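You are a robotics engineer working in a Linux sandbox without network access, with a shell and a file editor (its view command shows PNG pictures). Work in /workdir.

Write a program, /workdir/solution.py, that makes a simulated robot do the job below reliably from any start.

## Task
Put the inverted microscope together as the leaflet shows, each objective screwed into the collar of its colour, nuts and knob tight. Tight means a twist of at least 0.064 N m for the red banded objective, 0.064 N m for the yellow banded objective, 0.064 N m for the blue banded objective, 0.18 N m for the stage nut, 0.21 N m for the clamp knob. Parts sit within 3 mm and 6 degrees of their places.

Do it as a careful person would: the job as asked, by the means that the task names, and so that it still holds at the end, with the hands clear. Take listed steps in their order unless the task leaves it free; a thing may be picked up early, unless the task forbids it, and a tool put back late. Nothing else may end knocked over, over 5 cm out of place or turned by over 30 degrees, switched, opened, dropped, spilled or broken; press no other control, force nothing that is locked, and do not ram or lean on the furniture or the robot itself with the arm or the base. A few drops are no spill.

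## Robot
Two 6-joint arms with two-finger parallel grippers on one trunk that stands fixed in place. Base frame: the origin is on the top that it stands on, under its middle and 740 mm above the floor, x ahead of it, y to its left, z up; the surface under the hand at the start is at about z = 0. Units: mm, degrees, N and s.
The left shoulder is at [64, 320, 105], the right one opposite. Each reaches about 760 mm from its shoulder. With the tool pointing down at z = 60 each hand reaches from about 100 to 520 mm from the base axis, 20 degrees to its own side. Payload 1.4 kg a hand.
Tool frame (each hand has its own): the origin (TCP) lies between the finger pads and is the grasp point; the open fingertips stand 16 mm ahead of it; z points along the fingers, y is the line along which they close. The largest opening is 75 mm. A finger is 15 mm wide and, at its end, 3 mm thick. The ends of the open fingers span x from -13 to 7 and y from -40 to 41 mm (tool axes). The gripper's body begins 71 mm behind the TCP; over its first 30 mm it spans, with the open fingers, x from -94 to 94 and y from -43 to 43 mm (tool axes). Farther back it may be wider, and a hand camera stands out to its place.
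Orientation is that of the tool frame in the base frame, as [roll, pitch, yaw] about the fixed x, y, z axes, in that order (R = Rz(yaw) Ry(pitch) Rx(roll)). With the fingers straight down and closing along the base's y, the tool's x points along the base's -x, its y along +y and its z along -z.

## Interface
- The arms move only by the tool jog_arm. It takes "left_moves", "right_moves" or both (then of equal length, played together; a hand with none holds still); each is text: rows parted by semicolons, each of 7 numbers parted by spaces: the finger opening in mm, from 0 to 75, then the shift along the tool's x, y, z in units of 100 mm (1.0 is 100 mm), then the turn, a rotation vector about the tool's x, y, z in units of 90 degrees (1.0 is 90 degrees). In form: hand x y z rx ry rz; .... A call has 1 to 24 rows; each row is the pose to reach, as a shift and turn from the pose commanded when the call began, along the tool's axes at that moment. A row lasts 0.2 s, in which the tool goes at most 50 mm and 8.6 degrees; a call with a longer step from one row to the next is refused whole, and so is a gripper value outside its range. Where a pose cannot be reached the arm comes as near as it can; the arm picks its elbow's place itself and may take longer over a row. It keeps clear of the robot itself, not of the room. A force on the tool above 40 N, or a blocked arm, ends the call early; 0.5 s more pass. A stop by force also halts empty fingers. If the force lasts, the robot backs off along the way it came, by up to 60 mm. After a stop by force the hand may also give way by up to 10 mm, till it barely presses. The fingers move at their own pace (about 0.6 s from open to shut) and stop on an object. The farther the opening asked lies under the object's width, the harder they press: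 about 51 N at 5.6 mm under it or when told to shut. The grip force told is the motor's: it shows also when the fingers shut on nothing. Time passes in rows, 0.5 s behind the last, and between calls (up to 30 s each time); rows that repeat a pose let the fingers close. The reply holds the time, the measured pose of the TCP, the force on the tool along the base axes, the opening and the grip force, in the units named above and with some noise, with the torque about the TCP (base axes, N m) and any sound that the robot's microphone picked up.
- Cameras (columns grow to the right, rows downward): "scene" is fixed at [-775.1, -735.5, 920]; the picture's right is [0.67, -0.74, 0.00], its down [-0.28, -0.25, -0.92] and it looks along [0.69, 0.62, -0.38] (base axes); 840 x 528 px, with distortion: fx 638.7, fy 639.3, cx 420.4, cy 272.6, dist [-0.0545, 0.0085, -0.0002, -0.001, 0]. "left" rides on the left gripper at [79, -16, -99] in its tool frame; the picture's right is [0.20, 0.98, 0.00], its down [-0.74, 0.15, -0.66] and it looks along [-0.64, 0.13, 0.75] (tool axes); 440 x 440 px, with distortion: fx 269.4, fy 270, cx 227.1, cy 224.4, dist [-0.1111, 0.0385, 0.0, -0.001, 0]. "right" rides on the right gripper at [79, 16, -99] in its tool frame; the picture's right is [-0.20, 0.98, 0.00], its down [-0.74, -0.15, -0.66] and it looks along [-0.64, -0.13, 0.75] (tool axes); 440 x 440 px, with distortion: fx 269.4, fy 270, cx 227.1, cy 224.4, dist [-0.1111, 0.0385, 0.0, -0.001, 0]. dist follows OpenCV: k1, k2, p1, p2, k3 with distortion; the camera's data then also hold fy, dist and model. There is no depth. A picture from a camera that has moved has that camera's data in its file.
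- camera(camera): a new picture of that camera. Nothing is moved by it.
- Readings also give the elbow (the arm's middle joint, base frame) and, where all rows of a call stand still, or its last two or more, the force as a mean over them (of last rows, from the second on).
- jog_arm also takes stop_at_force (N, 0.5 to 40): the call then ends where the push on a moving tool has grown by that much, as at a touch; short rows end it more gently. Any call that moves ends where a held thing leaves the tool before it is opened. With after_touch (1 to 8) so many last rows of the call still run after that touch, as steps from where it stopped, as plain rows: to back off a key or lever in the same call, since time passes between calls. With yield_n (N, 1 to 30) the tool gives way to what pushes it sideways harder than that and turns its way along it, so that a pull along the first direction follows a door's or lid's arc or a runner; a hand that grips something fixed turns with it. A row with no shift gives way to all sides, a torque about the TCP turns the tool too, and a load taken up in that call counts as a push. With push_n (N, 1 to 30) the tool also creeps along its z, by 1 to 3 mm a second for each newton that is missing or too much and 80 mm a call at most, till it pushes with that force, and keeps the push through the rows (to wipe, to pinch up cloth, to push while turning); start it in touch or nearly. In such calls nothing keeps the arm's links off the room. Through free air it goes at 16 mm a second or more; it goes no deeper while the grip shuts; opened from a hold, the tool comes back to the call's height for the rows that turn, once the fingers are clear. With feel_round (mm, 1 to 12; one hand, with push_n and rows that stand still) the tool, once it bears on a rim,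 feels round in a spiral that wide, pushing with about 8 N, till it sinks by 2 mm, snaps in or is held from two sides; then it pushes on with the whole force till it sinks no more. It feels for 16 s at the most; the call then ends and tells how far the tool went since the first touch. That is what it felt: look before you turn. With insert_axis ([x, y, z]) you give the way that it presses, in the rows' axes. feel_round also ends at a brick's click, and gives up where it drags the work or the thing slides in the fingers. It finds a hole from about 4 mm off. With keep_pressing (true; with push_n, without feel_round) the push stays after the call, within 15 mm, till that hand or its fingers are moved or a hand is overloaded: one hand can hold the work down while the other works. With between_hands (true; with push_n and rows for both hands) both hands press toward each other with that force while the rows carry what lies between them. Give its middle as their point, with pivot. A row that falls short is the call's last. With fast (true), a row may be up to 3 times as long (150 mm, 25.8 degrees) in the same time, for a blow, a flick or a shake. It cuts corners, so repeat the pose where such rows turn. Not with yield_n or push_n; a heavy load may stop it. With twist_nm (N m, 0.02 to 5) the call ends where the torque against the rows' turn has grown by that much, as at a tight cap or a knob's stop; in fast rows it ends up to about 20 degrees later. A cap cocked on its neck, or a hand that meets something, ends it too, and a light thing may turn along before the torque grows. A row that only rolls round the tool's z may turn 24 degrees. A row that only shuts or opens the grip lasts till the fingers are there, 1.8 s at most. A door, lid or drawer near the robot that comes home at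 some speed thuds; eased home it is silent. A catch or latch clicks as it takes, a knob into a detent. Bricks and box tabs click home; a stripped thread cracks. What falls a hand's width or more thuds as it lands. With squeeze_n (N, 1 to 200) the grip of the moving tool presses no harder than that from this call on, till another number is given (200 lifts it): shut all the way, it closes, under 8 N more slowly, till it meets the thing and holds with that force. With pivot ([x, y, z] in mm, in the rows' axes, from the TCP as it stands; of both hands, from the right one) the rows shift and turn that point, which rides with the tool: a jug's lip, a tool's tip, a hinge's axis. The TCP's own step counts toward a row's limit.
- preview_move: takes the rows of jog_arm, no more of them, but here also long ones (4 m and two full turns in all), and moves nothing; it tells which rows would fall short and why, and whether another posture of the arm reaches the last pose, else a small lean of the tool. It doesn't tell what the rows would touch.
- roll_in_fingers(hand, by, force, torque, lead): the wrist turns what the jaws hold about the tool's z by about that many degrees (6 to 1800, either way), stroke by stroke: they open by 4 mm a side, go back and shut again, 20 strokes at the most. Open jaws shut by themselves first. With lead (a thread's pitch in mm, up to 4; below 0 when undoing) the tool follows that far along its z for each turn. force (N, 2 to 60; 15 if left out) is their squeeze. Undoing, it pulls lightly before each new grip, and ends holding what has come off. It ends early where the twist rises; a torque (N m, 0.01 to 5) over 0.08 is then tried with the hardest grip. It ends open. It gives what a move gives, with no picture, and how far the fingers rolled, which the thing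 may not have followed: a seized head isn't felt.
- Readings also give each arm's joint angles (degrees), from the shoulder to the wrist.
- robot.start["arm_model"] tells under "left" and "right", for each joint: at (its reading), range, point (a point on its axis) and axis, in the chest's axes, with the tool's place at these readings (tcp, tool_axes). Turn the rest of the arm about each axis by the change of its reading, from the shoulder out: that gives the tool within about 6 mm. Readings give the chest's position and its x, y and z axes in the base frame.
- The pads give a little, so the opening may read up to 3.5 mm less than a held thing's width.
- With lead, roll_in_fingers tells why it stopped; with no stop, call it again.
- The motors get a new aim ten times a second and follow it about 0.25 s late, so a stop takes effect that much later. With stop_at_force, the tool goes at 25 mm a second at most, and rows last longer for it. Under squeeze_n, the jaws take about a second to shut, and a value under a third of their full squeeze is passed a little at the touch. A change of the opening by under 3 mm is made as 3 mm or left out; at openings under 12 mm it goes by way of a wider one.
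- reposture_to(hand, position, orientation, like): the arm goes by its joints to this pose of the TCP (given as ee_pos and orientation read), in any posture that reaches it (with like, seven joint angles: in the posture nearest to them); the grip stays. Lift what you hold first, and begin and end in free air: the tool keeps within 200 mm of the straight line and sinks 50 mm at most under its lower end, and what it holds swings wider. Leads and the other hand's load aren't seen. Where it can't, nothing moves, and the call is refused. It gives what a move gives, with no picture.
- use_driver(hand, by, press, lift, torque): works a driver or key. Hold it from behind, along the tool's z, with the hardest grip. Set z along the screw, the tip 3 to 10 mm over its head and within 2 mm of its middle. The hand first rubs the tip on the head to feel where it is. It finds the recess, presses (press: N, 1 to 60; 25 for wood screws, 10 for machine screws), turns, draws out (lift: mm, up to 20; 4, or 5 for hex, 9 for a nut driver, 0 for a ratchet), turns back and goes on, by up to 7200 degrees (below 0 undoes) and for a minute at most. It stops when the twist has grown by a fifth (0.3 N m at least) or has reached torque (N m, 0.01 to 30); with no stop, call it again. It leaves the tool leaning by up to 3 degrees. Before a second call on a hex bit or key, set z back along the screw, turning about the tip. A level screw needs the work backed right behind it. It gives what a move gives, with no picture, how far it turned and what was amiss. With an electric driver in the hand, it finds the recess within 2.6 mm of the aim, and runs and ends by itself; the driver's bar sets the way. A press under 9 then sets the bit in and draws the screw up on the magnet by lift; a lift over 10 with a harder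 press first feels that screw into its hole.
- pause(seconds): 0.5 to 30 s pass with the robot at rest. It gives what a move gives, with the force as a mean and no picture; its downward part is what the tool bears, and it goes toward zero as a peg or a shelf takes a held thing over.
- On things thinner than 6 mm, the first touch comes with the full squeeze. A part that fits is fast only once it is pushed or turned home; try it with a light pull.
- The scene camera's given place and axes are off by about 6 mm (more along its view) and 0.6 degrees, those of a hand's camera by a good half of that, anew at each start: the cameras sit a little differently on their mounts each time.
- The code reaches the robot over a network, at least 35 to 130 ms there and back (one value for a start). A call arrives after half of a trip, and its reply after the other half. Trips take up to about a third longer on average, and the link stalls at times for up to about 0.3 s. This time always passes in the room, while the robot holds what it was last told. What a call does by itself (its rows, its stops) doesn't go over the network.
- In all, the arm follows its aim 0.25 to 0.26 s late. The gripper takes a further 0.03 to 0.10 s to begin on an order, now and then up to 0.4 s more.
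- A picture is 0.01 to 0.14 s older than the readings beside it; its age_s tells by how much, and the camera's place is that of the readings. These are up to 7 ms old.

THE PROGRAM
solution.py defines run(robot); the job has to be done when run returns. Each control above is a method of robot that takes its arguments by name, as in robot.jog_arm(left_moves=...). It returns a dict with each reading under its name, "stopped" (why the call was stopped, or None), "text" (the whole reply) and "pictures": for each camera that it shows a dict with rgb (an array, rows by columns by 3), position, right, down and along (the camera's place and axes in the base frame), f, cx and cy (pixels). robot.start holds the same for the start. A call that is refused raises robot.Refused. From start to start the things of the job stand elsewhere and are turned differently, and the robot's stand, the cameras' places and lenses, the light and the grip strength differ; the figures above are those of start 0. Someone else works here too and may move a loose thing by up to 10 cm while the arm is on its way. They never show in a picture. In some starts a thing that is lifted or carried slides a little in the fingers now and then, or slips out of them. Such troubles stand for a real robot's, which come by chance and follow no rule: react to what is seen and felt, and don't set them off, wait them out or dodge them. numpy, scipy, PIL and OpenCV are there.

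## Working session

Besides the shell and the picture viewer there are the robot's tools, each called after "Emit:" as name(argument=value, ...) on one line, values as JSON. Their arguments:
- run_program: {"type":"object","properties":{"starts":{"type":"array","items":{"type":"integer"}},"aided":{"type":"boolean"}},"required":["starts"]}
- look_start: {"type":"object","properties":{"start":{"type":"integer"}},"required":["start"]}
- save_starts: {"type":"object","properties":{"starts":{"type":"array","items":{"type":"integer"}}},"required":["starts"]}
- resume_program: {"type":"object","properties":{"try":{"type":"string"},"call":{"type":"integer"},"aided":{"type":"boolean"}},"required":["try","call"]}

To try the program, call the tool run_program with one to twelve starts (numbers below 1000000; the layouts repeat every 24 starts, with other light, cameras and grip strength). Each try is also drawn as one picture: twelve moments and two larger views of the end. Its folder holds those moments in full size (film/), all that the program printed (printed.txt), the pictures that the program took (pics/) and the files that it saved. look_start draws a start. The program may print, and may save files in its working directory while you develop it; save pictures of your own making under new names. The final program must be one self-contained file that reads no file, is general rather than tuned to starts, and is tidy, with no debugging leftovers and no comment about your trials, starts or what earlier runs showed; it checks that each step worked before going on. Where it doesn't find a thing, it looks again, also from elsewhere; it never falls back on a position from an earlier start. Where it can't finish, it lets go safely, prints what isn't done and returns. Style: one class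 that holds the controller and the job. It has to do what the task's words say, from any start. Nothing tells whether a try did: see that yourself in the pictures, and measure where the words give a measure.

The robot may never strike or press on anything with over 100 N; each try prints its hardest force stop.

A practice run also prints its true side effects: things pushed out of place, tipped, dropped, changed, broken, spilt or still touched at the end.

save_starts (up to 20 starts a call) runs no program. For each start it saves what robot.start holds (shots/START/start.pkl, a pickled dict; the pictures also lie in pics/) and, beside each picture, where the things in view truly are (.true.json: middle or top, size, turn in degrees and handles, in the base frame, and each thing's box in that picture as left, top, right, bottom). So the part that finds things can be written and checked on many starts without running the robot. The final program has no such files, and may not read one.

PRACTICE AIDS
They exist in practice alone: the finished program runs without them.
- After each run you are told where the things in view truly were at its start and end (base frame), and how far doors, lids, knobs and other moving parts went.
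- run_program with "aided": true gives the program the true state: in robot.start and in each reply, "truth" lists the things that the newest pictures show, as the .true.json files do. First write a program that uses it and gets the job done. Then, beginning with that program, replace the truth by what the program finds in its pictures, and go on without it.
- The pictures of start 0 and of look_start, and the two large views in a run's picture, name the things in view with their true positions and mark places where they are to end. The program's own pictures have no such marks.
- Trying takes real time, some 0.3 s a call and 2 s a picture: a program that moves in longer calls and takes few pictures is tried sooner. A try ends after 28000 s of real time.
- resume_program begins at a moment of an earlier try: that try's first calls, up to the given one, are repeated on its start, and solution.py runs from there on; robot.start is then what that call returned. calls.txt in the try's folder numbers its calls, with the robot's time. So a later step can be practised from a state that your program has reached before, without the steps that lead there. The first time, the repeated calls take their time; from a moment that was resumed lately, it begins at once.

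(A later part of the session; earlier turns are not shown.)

View /workdir/v/a.png

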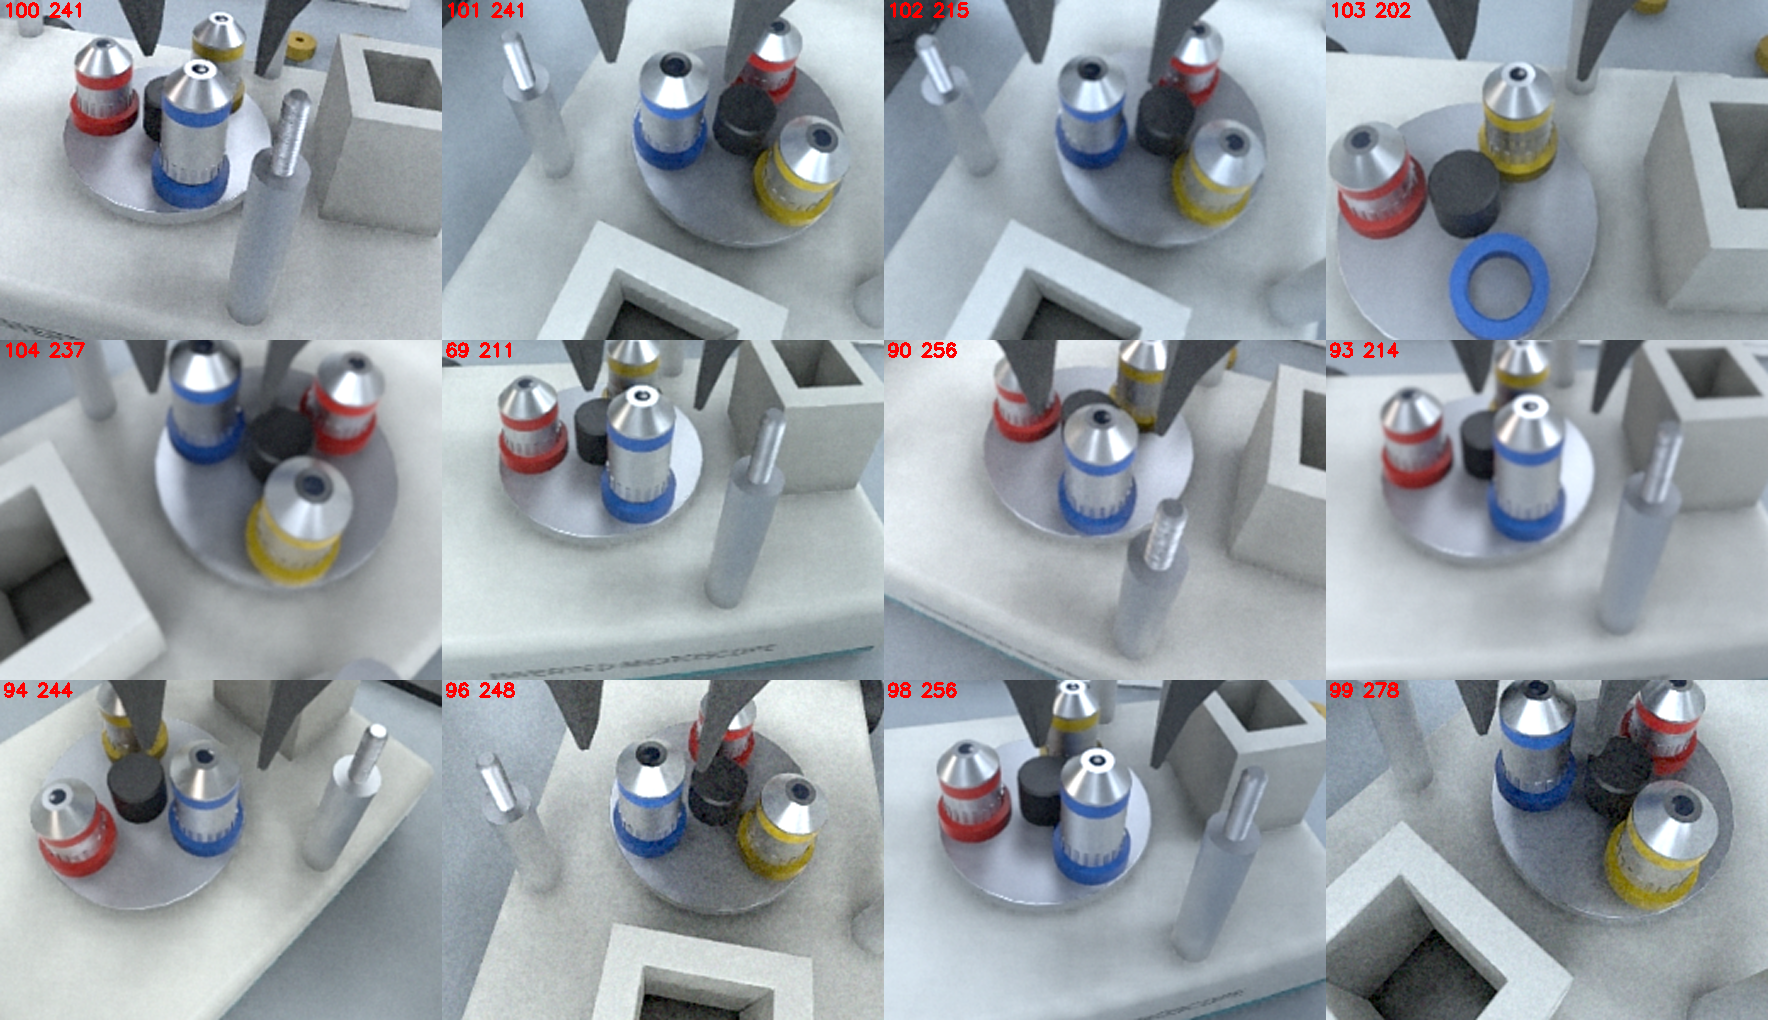

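View /workdir/v/b.png

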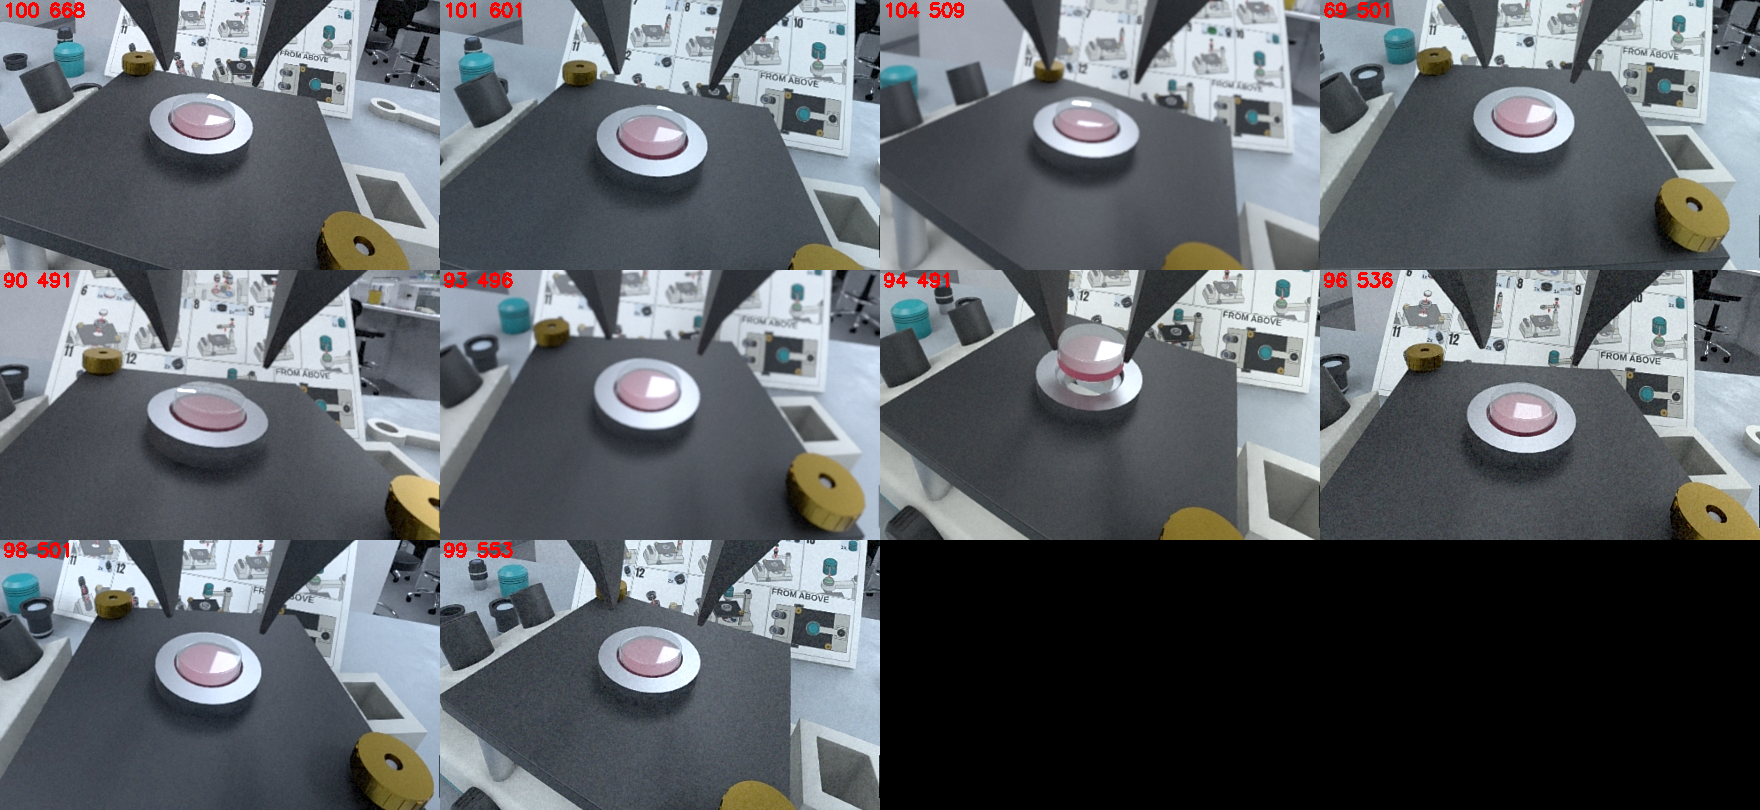

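Emit:
run_program(starts=[91,92,95,106,107,108,109,110,111,112,113,129])

```text
start 91: the program ran to its end; ended at 1740 s after 831 calls; force stops 0; side effects: none; picture: runs/058_start91/film.png
truly, at the start (base frame, mm): microscope stand middle [314.0, 278.0, 66.0], turned -85.0 degrees; nosepiece middle [192.0, 523.0, 13.0], turned -57.0 degrees; stage plate middle [276.0, -15.0, 5.0], turned -89.0 degrees; dish ring middle [326.0, 490.0, 9.0], turned -79.0 degrees; culture dish middle [229.0, -145.0, 7.0], turned -88.0 degrees; lamp pillar middle [371.0, -168.0, 91.0], turned -79.0 degrees; lamp arm middle [551.0, -49.0, 11.0], turned -67.0 degrees; condenser middle [423.0, 526.0, 24.0], turned -82.0 degrees; light filter middle [162.0, -6.0, 7.0], turned -59.0 degrees; lamp housing middle [478.0, 615.0, 25.0], turned -86.0 degrees; eyepiece middle [309.0, 586.0, 27.0], turned -104.0 degrees; eyecup middle [351.0, 639.0, 10.0], turned -91.0 degrees; eyepiece middle [460.0, 692.0, 27.0], turned -121.0 degrees; eyecup middle [397.0, 709.0, 10.0], turned -101.0 degrees; red banded objective middle [165.0, 649.0, 17.0], turned -112.0 degrees; yellow banded objective middle [271.0, 637.0, 20.0], turned -80.0 degrees
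truly, at the end (base frame, mm): microscope stand middle [314.0, 278.0, 66.0], turned -85.0 degrees; nosepiece middle [317.0, 242.0, 65.0], turned -88.0 degrees; stage plate middle [315.0, 270.0, 115.0], turned -85.0 degrees; dish ring middle [315.0, 269.0, 122.0], turned -96.0 degrees; culture dish middle [315.0, 269.0, 132.0], turned -27.0 degrees; lamp pillar middle [324.0, 158.0, 141.0], turned -85.0 degrees; lamp arm middle [320.0, 218.0, 206.0], turned -85.0 degrees; lamp housing middle [316.0, 271.0, 235.0], turned -127.0 degrees; eyepiece middle [335.0, 413.0, 126.0], turned -101.0 degrees; eyecup middle [271.0, 419.0, 150.0], turned -86.0 degrees; eyepiece middle [272.0, 408.0, 126.0], turned -125.0 degrees; eyecup middle [334.0, 425.0, 150.0], turned -100.0 degrees; stage nut middle [259.0, 197.0, 127.0], turned -140.0 degrees; stage nut middle [371.0, 342.0, 127.0], turned -122.0 degrees; clamp knob middle [324.0, 158.0, 225.0], turned 170.0 degrees; tube cap middle [311.0, -675.0, 227.0], turned 25.0 degrees
The red objective is tight: the wrist reads 0.22 N m.
The yellow objective is tight: the wrist reads 0.31 N m.
The blue objective is tight: the wrist reads 0.25 N m.
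The stage nut 1 is tight: the wrist reads 0.34 N m.
The stage nut 2 is tight: the wrist reads 0.34 N m.
Trouble: the lamp arm is not where it was.
The clamp knob is tight: the wrist reads 0.38 N m.
The microscope is put together.

start 92: the program ran to its end; ended at 1407 s after 430 calls; force stops 0; side effects: none; picture: runs/058_start92/film.png
truly, at the start (base frame, mm): microscope stand middle [252.0, 300.0, 66.0], turned -85.0 degrees; nosepiece middle [126.0, 527.0, 13.0], turned -69.0 degrees; stage plate middle [261.0, 10.0, 5.0], turned -72.0 degrees; dish ring middle [357.0, 508.0, 9.0], turned -98.0 degrees; culture dish middle [308.0, -142.0, 7.0], turned -73.0 degrees; lamp pillar middle [370.0, -148.0, 91.0], turned -78.0 degrees; lamp arm middle [457.0, -75.0, 11.0], turned -80.0 degrees; condenser middle [433.0, 513.0, 24.0], turned -72.0 degrees; light filter middle [199.0, -130.0, 7.0], turned -120.0 degrees; lamp housing middle [518.0, 572.0, 25.0], turned -92.0 degrees; eyepiece middle [439.0, 577.0, 27.0], turned -105.0 degrees; eyecup middle [335.0, 620.0, 10.0], turned -53.0 degrees; eyepiece middle [546.0, 654.0, 27.0], turned -75.0 degrees; eyecup middle [479.0, 672.0, 10.0], turned -75.0 degrees; red banded objective middle [229.0, 629.0, 17.0], turned -103.0 degrees; yellow banded objective middle [280.0, 536.0, 20.0], turned -69.0 degrees
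truly, at the end (base frame, mm): microscope stand middle [252.0, 300.0, 66.0], turned -85.0 degrees; nosepiece middle [255.0, 264.0, 65.0], turned -87.0 degrees; stage plate middle [252.0, 292.0, 115.0], turned -85.0 degrees; dish ring middle [357.0, 508.0, 9.0], turned -98.0 degrees; culture dish middle [308.0, -142.0, 7.0], turned -73.0 degrees; lamp pillar middle [370.0, -148.0, 91.0], turned -78.0 degrees; lamp arm middle [457.0, -75.0, 11.0], turned -80.0 degrees; condenser middle [433.0, 513.0, 24.0], turned -72.0 degrees; light filter middle [199.0, -130.0, 7.0], turned -120.0 degrees; lamp housing middle [518.0, 572.0, 25.0], turned -92.0 degrees; eyepiece middle [439.0, 577.0, 27.0], turned -105.0 degrees; eyepiece middle [546.0, 654.0, 27.0], turned -75.0 degrees; eyecup middle [479.0, 672.0, 10.0], turned -75.0 degrees; red banded objective middle [254.0, 292.0, 77.0], turned 136.0 degrees; stage nut middle [309.0, 364.0, 127.0], turned -67.0 degrees; stage nut middle [369.0, 320.0, 7.0], turned -14.0 degrees
The red objective is tight: the wrist reads 0.25 N m.
The yellow objective is tight: the wrist reads 0.26 N m.
The blue objective is tight: the wrist reads 0.25 N m.
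Trouble: a part slipped out of the fingers.
The stage nut 1 is tight: the wrist reads 0.37 N m.
Trouble: the fingers met something beside the stage nut.
Trouble: the fingers met something beside the stage nut.
Trouble: the fingers met something beside the stage nut.
Trouble: the fingers met something beside the stage nut.
Trouble: the fingers met something beside the stage nut.
Trouble: the fingers met something beside the stage nut.
Trouble: the fingers met something beside the stage nut.
Trouble: the fingers met something beside the stage nut.
Trouble: the fingers met something beside the stage nut.
Trouble: the fingers met something beside the stage nut.
Trouble: the fingers met something beside the stage nut.
Trouble: the fingers met something beside the stage nut.
Trouble: the fingers met something beside the stage nut.
Trouble: the fingers met something beside the stage nut.
Not done: stage nut 2, dish ring, culture dish, lamp pillar, lamp arm, clamp knob, condenser, light filter, lamp housing, eyepiece 1, eyepiece 2, eyecup 1, eyecup 2.

start 95: the program ran to its end; ended at 1810 s after 872 calls; force stops 0; side effects: none; picture: runs/058_start95/film.png
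truly, at the start (base frame, mm): microscope stand middle [279.0, 291.0, 66.0], turned -109.0 degrees; nosepiece middle [124.0, 521.0, 13.0], turned -94.0 degrees; stage plate middle [257.0, 12.0, 5.0], turned -96.0 degrees; dish ring middle [346.0, 513.0, 9.0], turned -104.0 degrees; lamp pillar middle [269.0, -182.0, 91.0], turned -86.0 degrees; lamp arm middle [408.0, -65.0, 11.0], turned -110.0 degrees; condenser middle [424.0, 521.0, 24.0], turned -98.0 degrees; light filter middle [124.0, -137.0, 7.0], turned -116.0 degrees; lamp housing middle [496.0, 579.0, 25.0], turned -105.0 degrees; eyepiece middle [295.0, 617.0, 27.0], turned -125.0 degrees; eyecup middle [417.0, 607.0, 10.0], turned -75.0 degrees; eyepiece middle [447.0, 716.0, 27.0], turned -103.0 degrees; eyecup middle [354.0, 640.0, 10.0], turned -92.0 degrees; red banded objective middle [209.0, 496.0, 17.0], turned -107.0 degrees; yellow banded objective middle [240.0, 684.0, 20.0], turned -116.0 degrees; blue banded objective middle [95.0, 664.0, 23.0], turned -115.0 degrees
truly, at the end (base frame, mm): microscope stand middle [279.0, 291.0, 66.0], turned -109.0 degrees; nosepiece middle [267.0, 256.0, 65.0], turned -111.0 degrees; stage plate middle [275.0, 283.0, 115.0], turned -109.0 degrees; dish ring middle [275.0, 282.0, 122.0], turned -126.0 degrees; culture dish middle [276.0, 282.0, 132.0], turned -29.0 degrees; lamp arm middle [259.0, 234.0, 206.0], turned -109.0 degrees; lamp housing middle [277.0, 283.0, 235.0], turned -144.0 degrees; eyepiece middle [292.0, 427.0, 126.0], turned -140.0 degrees; eyecup middle [357.0, 416.0, 150.0], turned -74.0 degrees; eyepiece middle [353.0, 406.0, 126.0], turned -130.0 degrees; eyecup middle [296.0, 438.0, 150.0], turned -88.0 degrees; tube cap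 middle [272.0, -679.0, 227.0], turned -22.0 degrees; tube cap middle [232.0, -684.0, 227.0], turned -6.0 degrees; centrifuge tube middle [311.0, -675.0, 168.0], turned 25.0 degrees; centrifuge tube middle [272.0, -679.0, 168.0], turned -22.0 degrees; centrifuge tube middle [232.0, -684.0, 168.0], turned -6.0 degrees
The red objective is tight: the wrist reads 0.22 N m.
The yellow objective is tight: the wrist reads 0.25 N m.
The blue objective is tight: the wrist reads 0.38 N m.
The stage nut 1 is tight: the wrist reads 0.38 N m.
The stage nut 2 is tight: the wrist reads 0.37 N m.
The clamp knob is tight: the wrist reads 0.37 N m.
The microscope is put together.

start 106: the program ran to its end; ended at 1675 s after 806 calls; force stops 0; side effects: none; picture: runs/058_start106/film.png
truly, at the start (base frame, mm): microscope stand middle [328.0, 309.0, 66.0], turned -81.0 degrees; nosepiece middle [254.0, 547.0, 13.0], turned -96.0 degrees; stage plate middle [174.0, 12.0, 5.0], turned -87.0 degrees; dish ring middle [350.0, 552.0, 9.0], turned -97.0 degrees; culture dish middle [395.0, -49.0, 7.0], turned -67.0 degrees; lamp arm middle [565.0, -34.0, 11.0], turned -119.0 degrees; condenser middle [435.0, 533.0, 24.0], turned -92.0 degrees; light filter middle [203.0, -105.0, 7.0], turned -88.0 degrees; lamp housing middle [505.0, 564.0, 25.0], turned -106.0 degrees; eyepiece middle [245.0, 659.0, 27.0], turned -109.0 degrees; eyecup middle [407.0, 627.0, 10.0], turned -89.0 degrees; eyepiece middle [471.0, 652.0, 27.0], turned -55.0 degrees; eyecup middle [291.0, 716.0, 10.0], turned -99.0 degrees; red banded objective middle [113.0, 524.0, 17.0], turned -67.0 degrees; yellow banded objective middle [177.0, 678.0, 20.0], turned -61.0 degrees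; blue banded objective middle [134.0, 584.0, 23.0], turned -64.0 degrees
truly, at the end (base frame, mm): microscope stand middle [328.0, 309.0, 66.0], turned -81.0 degrees; nosepiece middle [334.0, 273.0, 65.0], turned -83.0 degrees; stage plate middle [330.0, 301.0, 115.0], turned -81.0 degrees; dish ring middle [330.0, 302.0, 122.0], turned -133.0 degrees; culture dish middle [331.0, 302.0, 132.0], turned 19.0 degrees; lamp pillar middle [348.0, 190.0, 141.0], turned -81.0 degrees; lamp arm middle [338.0, 250.0, 206.0], turned -81.0 degrees; lamp housing middle [331.0, 302.0, 235.0], turned -136.0 degrees; eyepiece middle [275.0, 436.0, 126.0], turned -110.0 degrees; eyecup middle [336.0, 457.0, 150.0], turned -67.0 degrees; eyepiece middle [339.0, 446.0, 126.0], turned -34.0 degrees; eyecup middle [273.0, 447.0, 150.0], turned -99.0 degrees; stage nut middle [380.0, 378.0, 127.0], turned -63.0 degrees; stage nut middle [279.0, 224.0, 127.0], turned -124.0 degrees; clamp knob middle [348.0, 191.0, 225.0], turned 172.0 degrees; tube cap middle [311.0, -675.0, 227.0], turned 25.0 degrees
The red objective is tight: the wrist reads 0.28 N m.
The yellow objective is tight: the wrist reads 0.31 N m.
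The blue objective is tight: the wrist reads 0.33 N m.
The stage nut 1 is tight: the wrist reads 0.33 N m.
The stage nut 2 is tight: the wrist reads 0.35 N m.
The clamp knob is tight: the wrist reads 0.37 N m.
The microscope is put together.

start 107: the program ran to its end; ended at 1878 s after 876 calls; force stops 0; side effects: none; picture: runs/058_start107/film.png
truly, at the start (base frame, mm): microscope stand middle [245.0, 291.0, 66.0], turned -88.0 degrees; nosepiece middle [258.0, 519.0, 13.0], turned -94.0 degrees; stage plate middle [236.0, 10.0, 5.0], turned -73.0 degrees; dish ring middle [352.0, 549.0, 9.0], turned -84.0 degrees; culture dish middle [304.0, -129.0, 7.0], turned -111.0 degrees; lamp pillar middle [374.0, -154.0, 91.0], turned -103.0 degrees; lamp arm middle [477.0, -77.0, 11.0], turned -84.0 degrees; condenser middle [486.0, 529.0, 24.0], turned -93.0 degrees; light filter middle [180.0, -131.0, 7.0], turned -69.0 degrees; lamp housing middle [466.0, 603.0, 25.0], turned -63.0 degrees; eyepiece middle [264.0, 610.0, 27.0], turned -94.0 degrees; eyecup middle [372.0, 639.0, 10.0], turned -79.0 degrees; eyepiece middle [439.0, 679.0, 27.0], turned -80.0 degrees; eyecup middle [349.0, 714.0, 10.0], turned -95.0 degrees; red banded objective middle [211.0, 621.0, 17.0], turned -112.0 degrees; yellow banded objective middle [151.0, 541.0, 20.0], turned -128.0 degrees
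truly, at the end (base frame, mm): microscope stand middle [244.0, 291.0, 66.0], turned -88.0 degrees; nosepiece middle [245.0, 255.0, 65.0], turned -90.0 degrees; stage plate middle [245.0, 282.0, 115.0], turned -88.0 degrees; dish ring middle [245.0, 282.0, 122.0], turned -121.0 degrees; culture dish middle [246.0, 283.0, 132.0], turned -42.0 degrees; lamp pillar middle [248.0, 171.0, 141.0], turned -88.0 degrees; lamp arm middle [246.0, 231.0, 206.0], turned -89.0 degrees; condenser middle [246.0, 283.0, 198.0], turned -112.0 degrees; lamp housing middle [246.0, 284.0, 235.0], turned -98.0 degrees; eyepiece middle [273.0, 425.0, 126.0], turned -103.0 degrees; eyecup middle [209.0, 435.0, 150.0], turned -65.0 degrees; eyepiece middle [209.0, 423.0, 126.0], turned -55.0 degrees; eyecup middle [273.0, 436.0, 150.0], turned -99.0 degrees; yellow banded objective middle [270.0, 240.0, 80.0], turned 153.0 degrees; blue banded objective middle [221.0, 241.0, 83.0], turned -129.0 degrees; stage nut middle [185.0, 213.0, 127.0], turned -113.0 degrees
The red objective is tight: the wrist reads 0.25 N m.
The yellow objective is tight: the wrist reads 0.34 N m.
The blue objective is tight: the wrist reads 0.24 N m.
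The stage nut 1 is tight: the wrist reads 0.33 N m.
The stage nut 2 is tight: the wrist reads 0.34 N m.
The clamp knob is tight: the wrist reads 0.38 N m.
The microscope is put together.

start 108: the program ran to its end; ended at 1630 s after 769 calls; force stops 0; side effects: none; picture: runs/058_start108/film.png
truly, at the start (base frame, mm): microscope stand middle [282.0, 298.0, 66.0], turned -81.0 degrees; nosepiece middle [258.0, 532.0, 13.0], turned -89.0 degrees; stage plate middle [235.0, 22.0, 5.0], turned -102.0 degrees; dish ring middle [358.0, 506.0, 9.0], turned -86.0 degrees; culture dish middle [350.0, -174.0, 7.0], turned -92.0 degrees; lamp pillar middle [372.0, -61.0, 91.0], turned -75.0 degrees; lamp arm middle [442.0, -53.0, 11.0], turned -92.0 degrees; condenser middle [434.0, 474.0, 24.0], turned -95.0 degrees; light filter middle [172.0, -172.0, 7.0], turned -78.0 degrees; lamp housing middle [488.0, 575.0, 25.0], turned -75.0 degrees; eyepiece middle [322.0, 626.0, 27.0], turned -82.0 degrees; eyecup middle [411.0, 577.0, 10.0], turned -81.0 degrees; eyepiece middle [498.0, 703.0, 27.0], turned -86.0 degrees; eyecup middle [419.0, 732.0, 10.0], turned -96.0 degrees; red banded objective middle [227.0, 614.0, 17.0], turned -94.0 degrees; yellow banded objective middle [225.0, 670.0, 20.0], turned -84.0 degrees
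truly, at the end (base frame, mm): microscope stand middle [282.0, 298.0, 66.0], turned -81.0 degrees; nosepiece middle [287.0, 262.0, 65.0], turned -83.0 degrees; stage plate middle [283.0, 289.0, 115.0], turned -81.0 degrees; dish ring middle [284.0, 288.0, 122.0], turned -97.0 degrees; culture dish middle [283.0, 288.0, 132.0], turned -40.0 degrees; lamp pillar middle [301.0, 179.0, 141.0], turned -81.0 degrees; lamp arm middle [291.0, 239.0, 206.0], turned -81.0 degrees; condenser middle [283.0, 290.0, 198.0], turned -86.0 degrees; lamp housing middle [283.0, 290.0, 235.0], turned -105.0 degrees; eyepiece middle [229.0, 424.0, 126.0], turned -63.0 degrees; eyecup middle [290.0, 446.0, 150.0], turned -44.0 degrees; eyepiece middle [292.0, 434.0, 126.0], turned -67.0 degrees; eyecup middle [227.0, 436.0, 150.0], turned -85.0 degrees; blue banded objective middle [265.0, 245.0, 83.0], turned -167.0 degrees; stage nut middle [333.0, 366.0, 127.0], turned -100.0 degrees; stage nut middle [232.0, 213.0, 127.0], turned -78.0 degrees
The red objective is tight: the wrist reads 0.28 N m.
The yellow objective is tight: the wrist reads 0.31 N m.
The blue objective is tight: the wrist reads 0.29 N m.
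The stage nut 1 is tight: the wrist reads 0.38 N m.
The stage nut 2 is tight: the wrist reads 0.34 N m.
The clamp knob is tight: the wrist reads 0.35 N m.
The microscope is put together.

start 109: the program ran to its end; ended at 1873 s after 846 calls; force stops 0; side effects: none; picture: runs/058_start109/film.png
truly, at the start (base frame, mm): microscope stand middle [327.0, 278.0, 66.0], turned -89.0 degrees; nosepiece middle [217.0, 551.0, 13.0], turned -94.0 degrees; stage plate middle [281.0, 27.0, 5.0], turned -92.0 degrees; dish ring middle [327.0, 494.0, 9.0], turned -65.0 degrees; culture dish middle [419.0, -133.0, 7.0], turned -102.0 degrees; lamp arm middle [531.0, -50.0, 11.0], turned -61.0 degrees; condenser middle [459.0, 437.0, 24.0], turned -97.0 degrees; light filter middle [144.0, -10.0, 7.0], turned -115.0 degrees; lamp housing middle [506.0, 594.0, 25.0], turned -62.0 degrees; eyepiece middle [242.0, 631.0, 27.0], turned -82.0 degrees; eyecup middle [482.0, 519.0, 10.0], turned -91.0 degrees; eyepiece middle [456.0, 680.0, 27.0], turned -121.0 degrees; eyecup middle [311.0, 580.0, 10.0], turned -119.0 degrees; red banded objective middle [188.0, 654.0, 17.0], turned -88.0 degrees; yellow banded objective middle [249.0, 680.0, 20.0], turned -58.0 degrees; blue banded objective middle [115.0, 578.0, 23.0], turned -126.0 degrees
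truly, at the end (base frame, mm): microscope stand middle [327.0, 278.0, 66.0], turned -89.0 degrees; nosepiece middle [328.0, 242.0, 65.0], turned -91.0 degrees; stage plate middle [328.0, 270.0, 115.0], turned -89.0 degrees; dish ring middle [328.0, 270.0, 122.0], turned -97.0 degrees; culture dish middle [329.0, 270.0, 132.0], turned -9.0 degrees; lamp pillar middle [330.0, 158.0, 141.0], turned -89.0 degrees; lamp arm middle [329.0, 218.0, 206.0], turned -89.0 degrees; lamp housing middle [328.0, 270.0, 235.0], turned -83.0 degrees; eyepiece middle [293.0, 410.0, 126.0], turned -89.0 degrees; eyecup middle [292.0, 422.0, 150.0], turned -43.0 degrees; eyepiece middle [357.0, 412.0, 126.0], turned -116.0 degrees; eyecup middle [356.0, 423.0, 150.0], turned -114.0 degrees; tube cap middle [311.0, -675.0, 227.0], turned 25.0 degrees; tube cap middle [272.0, -679.0, 227.0], turned -22.0 degrees; tube cap middle [232.0, -684.0, 227.0], turned -6.0 degrees; centrifuge tube middle [311.0, -675.0, 168.0], turned 25.0 degrees
The red objective is tight: the wrist reads 0.33 N m.
The yellow objective is tight: the wrist reads 0.40 N m.
The blue objective is tight: the wrist reads 0.32 N m.
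The stage nut 1 is tight: the wrist reads 0.33 N m.
The stage nut 2 is tight: the wrist reads 0.38 N m.
The clamp knob is tight: the wrist reads 0.40 N m.
The microscope is put together.

start 110: the program ran to its end; ended at 1748 s after 796 calls; force stops 0; side effects: none; picture: runs/058_start110/film.png
truly, at the start (base frame, mm): microscope stand middle [307.0, 280.0, 66.0], turned -88.0 degrees; nosepiece middle [139.0, 410.0, 13.0], turned -76.0 degrees; stage plate middle [289.0, 24.0, 5.0], turned -93.0 degrees; dish ring middle [333.0, 530.0, 9.0], turned -117.0 degrees; culture dish middle [271.0, -177.0, 7.0], turned -108.0 degrees; lamp pillar middle [342.0, -154.0, 91.0], turned -69.0 degrees; lamp arm middle [460.0, -93.0, 11.0], turned -105.0 degrees; condenser middle [445.0, 460.0, 24.0], turned -85.0 degrees; light filter middle [178.0, -119.0, 7.0], turned -95.0 degrees; lamp housing middle [541.0, 598.0, 25.0], turned -113.0 degrees; eyepiece middle [434.0, 608.0, 27.0], turned -78.0 degrees; eyecup middle [342.0, 631.0, 10.0], turned -76.0 degrees; eyepiece middle [483.0, 702.0, 27.0], turned -95.0 degrees; eyecup middle [377.0, 724.0, 10.0], turned -95.0 degrees; red banded objective middle [168.0, 593.0, 17.0], turned -52.0 degrees; yellow banded objective middle [199.0, 532.0, 20.0], turned -102.0 degrees
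truly, at the end (base frame, mm): microscope stand middle [306.0, 280.0, 66.0], turned -88.0 degrees; nosepiece middle [307.0, 244.0, 65.0], turned -91.0 degrees; stage plate middle [307.0, 273.0, 115.0], turned -88.0 degrees; dish ring middle [307.0, 272.0, 122.0], turned -157.0 degrees; culture dish middle [307.0, 272.0, 132.0], turned -58.0 degrees; lamp pillar middle [310.0, 160.0, 141.0], turned -88.0 degrees; lamp arm middle [308.0, 220.0, 206.0], turned -89.0 degrees; condenser middle [308.0, 272.0, 198.0], turned -92.0 degrees; lamp housing middle [308.0, 272.0, 235.0], turned -162.0 degrees; eyepiece middle [335.0, 414.0, 126.0], turned -74.0 degrees; eyecup middle [334.0, 425.0, 150.0], turned -73.0 degrees; eyepiece middle [271.0, 412.0, 126.0], turned -75.0 degrees; eyecup middle [270.0, 424.0, 150.0], turned -84.0 degrees; yellow banded objective middle [332.0, 230.0, 80.0], turned -179.0 degrees; stage nut middle [367.0, 341.0, 127.0], turned -152.0 degrees; stage nut middle [247.0, 203.0, 127.0], turned -138.0 degrees
The red objective is tight: the wrist reads 0.33 N m.
The yellow objective is tight: the wrist reads 0.25 N m.
The blue objective is tight: the wrist reads 0.25 N m.
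The stage nut 1 is tight: the wrist reads 0.36 N m.
The stage nut 2 is tight: the wrist reads 0.34 N m.
The clamp knob is tight: the wrist reads 0.37 N m.
The microscope is put together.

start 111: the program ran to its end; ended at 1885 s after 924 calls; force stops 0; side effects: none; picture: runs/058_start111/film.png
truly, at the start (base frame, mm): microscope stand middle [341.0, 306.0, 66.0], turned -86.0 degrees; nosepiece middle [150.0, 446.0, 13.0], turned -58.0 degrees; stage plate middle [197.0, 48.0, 5.0], turned -90.0 degrees; culture dish middle [227.0, -137.0, 7.0], turned -89.0 degrees; lamp pillar middle [309.0, -79.0, 91.0], turned -86.0 degrees; lamp arm middle [495.0, -61.0, 11.0], turned -108.0 degrees; condenser middle [431.0, 501.0, 24.0], turned -84.0 degrees; light filter middle [162.0, -168.0, 7.0], turned -87.0 degrees; lamp housing middle [516.0, 582.0, 25.0], turned -122.0 degrees; eyepiece middle [449.0, 637.0, 27.0], turned -94.0 degrees; eyecup middle [283.0, 515.0, 10.0], turned -71.0 degrees; eyepiece middle [544.0, 681.0, 27.0], turned -124.0 degrees; eyecup middle [276.0, 746.0, 10.0], turned -69.0 degrees; red banded objective middle [174.0, 617.0, 17.0], turned -118.0 degrees; yellow banded objective middle [261.0, 624.0, 20.0], turned -52.0 degrees; blue banded objective middle [130.0, 563.0, 23.0], turned -92.0 degrees
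truly, at the end (base frame, mm): microscope stand middle [342.0, 306.0, 66.0], turned -86.0 degrees; nosepiece middle [344.0, 269.0, 65.0], turned -88.0 degrees; stage plate middle [342.0, 298.0, 115.0], turned -85.0 degrees; dish ring middle [342.0, 298.0, 122.0], turned -51.0 degrees; culture dish middle [343.0, 297.0, 132.0], turned -11.0 degrees; lamp pillar middle [351.0, 186.0, 141.0], turned -86.0 degrees; lamp arm middle [347.0, 246.0, 206.0], turned -86.0 degrees; lamp housing middle [344.0, 298.0, 235.0], turned -146.0 degrees; eyepiece middle [300.0, 436.0, 126.0], turned -89.0 degrees; eyecup middle [363.0, 452.0, 150.0], turned -59.0 degrees; eyepiece middle [364.0, 441.0, 126.0], turned -120.0 degrees; eyecup middle [299.0, 448.0, 150.0], turned -80.0 degrees; stage nut middle [399.0, 369.0, 127.0], turned -134.0 degrees; stage nut middle [285.0, 225.0, 127.0], turned -116.0 degrees; clamp knob middle [351.0, 186.0, 225.0], turned -157.0 degrees; tube cap middle [272.0, -679.0, 227.0], turned -22.0 degrees
The red objective is tight: the wrist reads 0.34 N m.
The yellow objective is tight: the wrist reads 0.31 N m.
The blue objective is tight: the wrist reads 0.22 N m.
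Trouble: the stage nut 1 does not find its seat.
The stage nut 1 is tight: the wrist reads 0.35 N m.
The stage nut 2 is tight: the wrist reads 0.40 N m.
The clamp knob is tight: the wrist reads 0.36 N m.
The microscope is put together.

start 112: the program ran to its end; ended at 1887 s after 878 calls; force stops 0; side effects: none; picture: runs/058_start112/film.png
truly, at the start (base frame, mm): microscope stand middle [302.0, 311.0, 66.0], turned -90.0 degrees; nosepiece middle [137.0, 475.0, 13.0], turned -89.0 degrees; stage plate middle [175.0, 61.0, 5.0], turned -94.0 degrees; dish ring middle [369.0, 530.0, 9.0], turned -81.0 degrees; culture dish middle [289.0, -86.0, 7.0], turned -118.0 degrees; lamp pillar middle [352.0, -116.0, 91.0], turned -60.0 degrees; lamp arm middle [424.0, -101.0, 11.0], turned -96.0 degrees; condenser middle [440.0, 470.0, 24.0], turned -94.0 degrees; light filter middle [205.0, -146.0, 7.0], turned -77.0 degrees; lamp housing middle [446.0, 599.0, 25.0], turned -78.0 degrees; eyepiece middle [234.0, 583.0, 27.0], turned -100.0 degrees; eyecup middle [351.0, 623.0, 10.0], turned -108.0 degrees; eyepiece middle [523.0, 597.0, 27.0], turned -120.0 degrees; eyecup middle [507.0, 666.0, 10.0], turned -88.0 degrees; red banded objective middle [186.0, 592.0, 17.0], turned -75.0 degrees; yellow banded objective middle [290.0, 545.0, 20.0], turned -54.0 degrees
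truly, at the end (base frame, mm): microscope stand middle [302.0, 311.0, 66.0], turned -90.0 degrees; nosepiece middle [302.0, 275.0, 65.0], turned -92.0 degrees; stage plate middle [302.0, 303.0, 115.0], turned -89.0 degrees; dish ring middle [302.0, 303.0, 122.0], turned -87.0 degrees; culture dish middle [303.0, 303.0, 132.0], turned -65.0 degrees; lamp pillar middle [303.0, 190.0, 141.0], turned 90.0 degrees; lamp arm middle [303.0, 251.0, 206.0], turned -90.0 degrees; condenser middle [303.0, 303.0, 198.0], turned -71.0 degrees; lamp housing middle [303.0, 303.0, 235.0], turned -115.0 degrees; eyepiece middle [269.0, 444.0, 126.0], turned -90.0 degrees; eyecup middle [333.0, 456.0, 150.0], turned -102.0 degrees; eyepiece middle [333.0, 444.0, 126.0], turned -102.0 degrees; eyecup middle [268.0, 456.0, 150.0], turned -64.0 degrees; yellow banded objective middle [326.0, 260.0, 80.0], turned -99.0 degrees; blue banded objective middle [277.0, 261.0, 83.0], turned 171.0 degrees; stage nut middle [240.0, 235.0, 127.0], turned -86.0 degrees
The red objective is tight: the wrist reads 0.33 N m.
The yellow objective is tight: the wrist reads 0.28 N m.
The blue objective is tight: the wrist reads 0.28 N m.
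The stage nut 1 is tight: the wrist reads 0.37 N m.
The stage nut 2 is tight: the wrist reads 0.35 N m.
The clamp knob is tight: the wrist reads 0.39 N m.
The microscope is put together.

start 113: the program ran to its end; ended at 1786 s after 844 calls; force stops 0; side effects: none; picture: runs/058_start113/film.png
truly, at the start (base frame, mm): microscope stand middle [249.0, 286.0, 66.0], turned -85.0 degrees; nosepiece middle [221.0, 546.0, 13.0], turned -75.0 degrees; stage plate middle [159.0, -11.0, 5.0], turned -92.0 degrees; dish ring middle [332.0, 516.0, 9.0], turned -102.0 degrees; culture dish middle [242.0, -173.0, 7.0], turned -127.0 degrees; lamp pillar middle [369.0, -135.0, 91.0], turned -64.0 degrees; lamp arm middle [502.0, -58.0, 11.0], turned -72.0 degrees; condenser middle [450.0, 462.0, 24.0], turned -89.0 degrees; light filter middle [294.0, -71.0, 7.0], turned -118.0 degrees; lamp housing middle [496.0, 547.0, 25.0], turned -84.0 degrees; eyepiece middle [427.0, 535.0, 27.0], turned -91.0 degrees; eyecup middle [419.0, 599.0, 10.0], turned -73.0 degrees; eyepiece middle [514.0, 611.0, 27.0], turned -113.0 degrees; eyecup middle [355.0, 710.0, 10.0], turned -111.0 degrees; red banded objective middle [103.0, 595.0, 17.0], turned -76.0 degrees; yellow banded objective middle [273.0, 684.0, 20.0], turned -79.0 degrees
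truly, at the end (base frame, mm): microscope stand middle [249.0, 286.0, 66.0], turned -85.0 degrees; nosepiece middle [253.0, 249.0, 65.0], turned -87.0 degrees; stage plate middle [249.0, 277.0, 115.0], turned -85.0 degrees; dish ring middle [250.0, 277.0, 122.0], turned -122.0 degrees; culture dish middle [249.0, 277.0, 132.0], turned -67.0 degrees; lamp pillar middle [260.0, 166.0, 141.0], turned -85.0 degrees; lamp arm middle [255.0, 226.0, 206.0], turned -85.0 degrees; condenser middle [251.0, 278.0, 198.0], turned -154.0 degrees; lamp housing middle [251.0, 278.0, 235.0], turned -124.0 degrees; eyepiece middle [206.0, 415.0, 126.0], turned -53.0 degrees; eyecup middle [205.0, 427.0, 150.0], turned -38.0 degrees; eyepiece middle [269.0, 421.0, 126.0], turned -130.0 degrees; eyecup middle [268.0, 433.0, 150.0], turned -109.0 degrees; red banded objective middle [251.0, 277.0, 77.0], turned 122.0 degrees; yellow banded objective middle [277.0, 237.0, 80.0], turned -149.0 degrees; blue banded objective middle [229.0, 234.0, 83.0], turned 172.0 degrees
The red objective is tight: the wrist reads 0.38 N m.
The yellow objective is tight: the wrist reads 0.29 N m.
The blue objective is tight: the wrist reads 0.22 N m.
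The stage nut 1 is tight: the wrist reads 0.33 N m.
The stage nut 2 is tight: the wrist reads 0.38 N m.
The clamp knob is tight: the wrist reads 0.37 N m.
The microscope is put together.

start 129: the program ran to its end; ended at 2652 s after 1002 calls; force stops 0; side effects: none; picture: runs/058_start129/film.png
truly, at the start (base frame, mm): microscope stand middle [265.0, 272.0, 66.0], turned -95.0 degrees; nosepiece middle [212.0, 536.0, 13.0], turned -74.0 degrees; stage plate middle [287.0, -4.0, 5.0], turned -95.0 degrees; dish ring middle [369.0, 525.0, 9.0], turned -78.0 degrees; culture dish middle [332.0, -128.0, 7.0], turned -69.0 degrees; lamp pillar middle [340.0, -182.0, 91.0], turned -84.0 degrees; lamp arm middle [467.0, -80.0, 11.0], turned -73.0 degrees; condenser middle [449.0, 513.0, 24.0], turned -92.0 degrees; light filter middle [172.0, -84.0, 7.0], turned -91.0 degrees; lamp housing middle [456.0, 584.0, 25.0], turned -109.0 degrees; eyepiece middle [296.0, 640.0, 27.0], turned -101.0 degrees; eyecup middle [384.0, 627.0, 10.0], turned -101.0 degrees; eyepiece middle [547.0, 612.0, 27.0], turned -92.0 degrees; eyecup middle [411.0, 698.0, 10.0], turned -99.0 degrees; red banded objective middle [111.0, 593.0, 17.0], turned -58.0 degrees; yellow banded objective middle [246.0, 686.0, 20.0], turned -127.0 degrees
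truly, at the end (base frame, mm): microscope stand middle [265.0, 272.0, 66.0], turned -95.0 degrees; nosepiece middle [261.0, 236.0, 65.0], turned -97.0 degrees; stage plate middle [265.0, 263.0, 115.0], turned -95.0 degrees; dish ring middle [264.0, 263.0, 122.0], turned -108.0 degrees; culture dish middle [265.0, 263.0, 132.0], turned -16.0 degrees; lamp pillar middle [254.0, 152.0, 141.0], turned 85.0 degrees; lamp arm middle [259.0, 212.0, 205.0], turned -95.0 degrees; condenser middle [449.0, 513.0, 24.0], turned -92.0 degrees; light filter middle [172.0, -84.0, 7.0], turned -91.0 degrees; lamp housing middle [456.0, 584.0, 25.0], turned -109.0 degrees; eyepiece middle [296.0, 640.0, 27.0], turned -101.0 degrees; eyecup middle [384.0, 627.0, 10.0], turned -101.0 degrees; eyepiece middle [547.0, 612.0, 27.0], turned -92.0 degrees; eyecup middle [411.0, 698.0, 10.0], turned -99.0 degrees; blue banded objective middle [236.0, 225.0, 83.0], turned -134.0 degrees; stage nut middle [332.0, 325.0, 127.0], turned -142.0 degrees
The red objective is tight: the wrist reads 0.31 N m.
The yellow objective is tight: the wrist reads 0.31 N m.
The blue objective is tight: the wrist reads 0.22 N m.
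The stage nut 1 is tight: the wrist reads 0.36 N m.
Trouble: the stage nut is not where it was.
Trouble: the arm could not follow its path.
The stage nut 2 is tight: the wrist reads 0.35 N m.
Trouble: the clamp knob does not sit well.
Trouble: the clamp knob is not where it was.
Trouble: the clamp knob has left its seat.
Trouble: there is no grip for the clamp knob on its side.
Trouble: there is no grip for the clamp knob on its side.
Trouble: there is no grip for the clamp knob.
Trouble: the clamp knob upside down is not where it was.
Trouble: the clamp knob upside down is not where it was.
Trouble: the clamp knob upside down is not where it was.
Trouble: the clamp knob upside down is not where it was.
Trouble: there is no grip for the clamp knob on its side.
Trouble: the clamp knob upside down is not where it was.
Trouble: the clamp knob upside down is not where it was.
Trouble: the clamp knob upside down is not where it was.
Not done: clamp knob, condenser, light filter, lamp housing, eyepiece 1, eyepiece 2, eyecup 1, eyecup 2.
```

```bash
cd /workdir; cmp solution.py dev/solution_057.py && echo same; wc solution.py; ls; ls -d */058* 2>/dev/null | head -20
```

```text
same
  1979  13729 112055 solution.py
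dev
pics
runs
shots
solution.py
src
src_026
src_032
src_035
src_040
src_044
src_045
src_050
src_051
start0
v
runs/058_start106
runs/058_start107
runs/058_start108
runs/058_start109
runs/058_start110
runs/058_start111
runs/058_start112
runs/058_start113
runs/058_start129
runs/058_start91
runs/058_start92
runs/058_start95
```

```bash
cd /workdir/dev; cat lasts.py; cat greens.py; cat sheet.py
```

```text
import sys,glob,cv2,numpy as np
ims=[]
for d in sorted(glob.glob(f'/workdir/runs/{sys.argv[1]}_*')):
    f=max(glob.glob(d+'/pics/*.png'),key=lambda f:int(f.split('/')[-1].split('_')[0]))
    im=cv2.imread(f).astype(np.float32); im=(np.clip(im/np.percentile(im[:250],95)*.85,0,1)**.7*255).astype('uint8')[:400][::-1,::-1][170:400,50:390]
    im=cv2.resize(im,None,fx=1.35,fy=1.35,interpolation=cv2.INTER_CUBIC); cv2.putText(im,d.split('_')[-1],(3,16),0,.6,(0,0,255),2); ims.append(im)
cols=4; h,w=ims[0].shape[:2]; M=np.zeros((h*-(-len(ims)//cols),w*cols,3),'uint8')
for k,i in enumerate(ims): M[h*(k//cols):h*(k//cols+1),w*(k%cols):w*(k%cols+1)]=i
cv2.imwrite('/workdir/v/a.png',M)
import sys,glob,cv2,numpy as np
ims=[]
for d in sorted(glob.glob(f'/workdir/runs/{sys.argv[1]}_*')):
    F=sorted(glob.glob(d+'/pics/*_left.png'),key=lambda f:-int(f.split('/')[-1].split('_')[0])); got=[]
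    for f in F[:110]:
        im=cv2.imread(f).astype(np.float32); g=(im[...,1]>1.45*im[...,0])&(im[...,1]>1.5*im[...,2])&(im[...,1]>25); g[300:]=0
        if g.sum()>700:
            y,x=np.median(np.argwhere(g),0).astype(int)
            im=(np.clip(im/np.percentile(im[:250],95)*.85,0,1)**.7*255).astype('uint8'); im=np.pad(im,((70,70),(70,70),(0,0)))[y:y+125,x:x+140][::-1,::-1]
            im=cv2.resize(im,None,fx=2.1,fy=2.1,interpolation=cv2.INTER_CUBIC); cv2.putText(im,d.split('_')[-1][5:]+' '+f.split('/')[-1][:-9],(3,16),0,.6,(0,0,255),2); got.append(im)
            if len(got)==2: break
    if len(got)==2: ims+=got[::-1]
cols=6; h,w=ims[0].shape[:2]; M=np.zeros((h*-(-len(ims)//cols),w*cols,3),'uint8')
for k,i in enumerate(ims): M[h*(k//cols):h*(k//cols+1),w*(k%cols):w*(k%cols+1)]=i
cv2.imwrite('/workdir/v/a.png',M)
import sys,glob,cv2,numpy as np
r=sys.argv[1]; kw=dict(a.split('=') for a in sys.argv[2:] if '=' in a); ns=[a for a in sys.argv[2:] if '=' not in a]
d=sorted(glob.glob(f'/workdir/runs/{r}*'))[-1]
F={int(f.split('/')[-1].split('_')[0]):f for f in glob.glob(d+'/pics/*.png')}
sel=[]
for a in ns:
    if '-' in a:
        p=list(map(int,a.split('-'))); sel+=[n for n in sorted(F) if p[0]<=n<=p[1]][::p[2] if len(p)>2 else 1]
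    else: sel.append(int(a))
s=float(kw.get('s',.5)); cols=int(kw.get('cols',6)); ims=[]
for n in sel:
    im=cv2.imread(F[n]).astype(np.float32); im=(np.clip(im/np.percentile(im[:250],95)*.85,0,1)**.8*255).astype('uint8')[:400][::-1,::-1]
    if 'crop' in kw: x0,y0,x1,y1=map(int,kw['crop'].split(',')); im=im[y0:y1,x0:x1]
    im=cv2.resize(im,None,fx=s,fy=s,interpolation=cv2.INTER_AREA if s<1 else cv2.INTER_CUBIC); cv2.putText(im,F[n].split('/')[-1][:-4],(3,14),0,.5,(0,255,255)); ims.append(im)
h,w=ims[0].shape[:2]; M=np.zeros((h*-(-len(ims)//cols),w*cols,3),'uint8')
for k,i in enumerate(ims): M[h*(k//cols):h*(k//cols+1),w*(k%cols):w*(k%cols+1)]=i
cv2.imwrite('/workdir/v/a.png',M); print(len(ims),M.shape)
```

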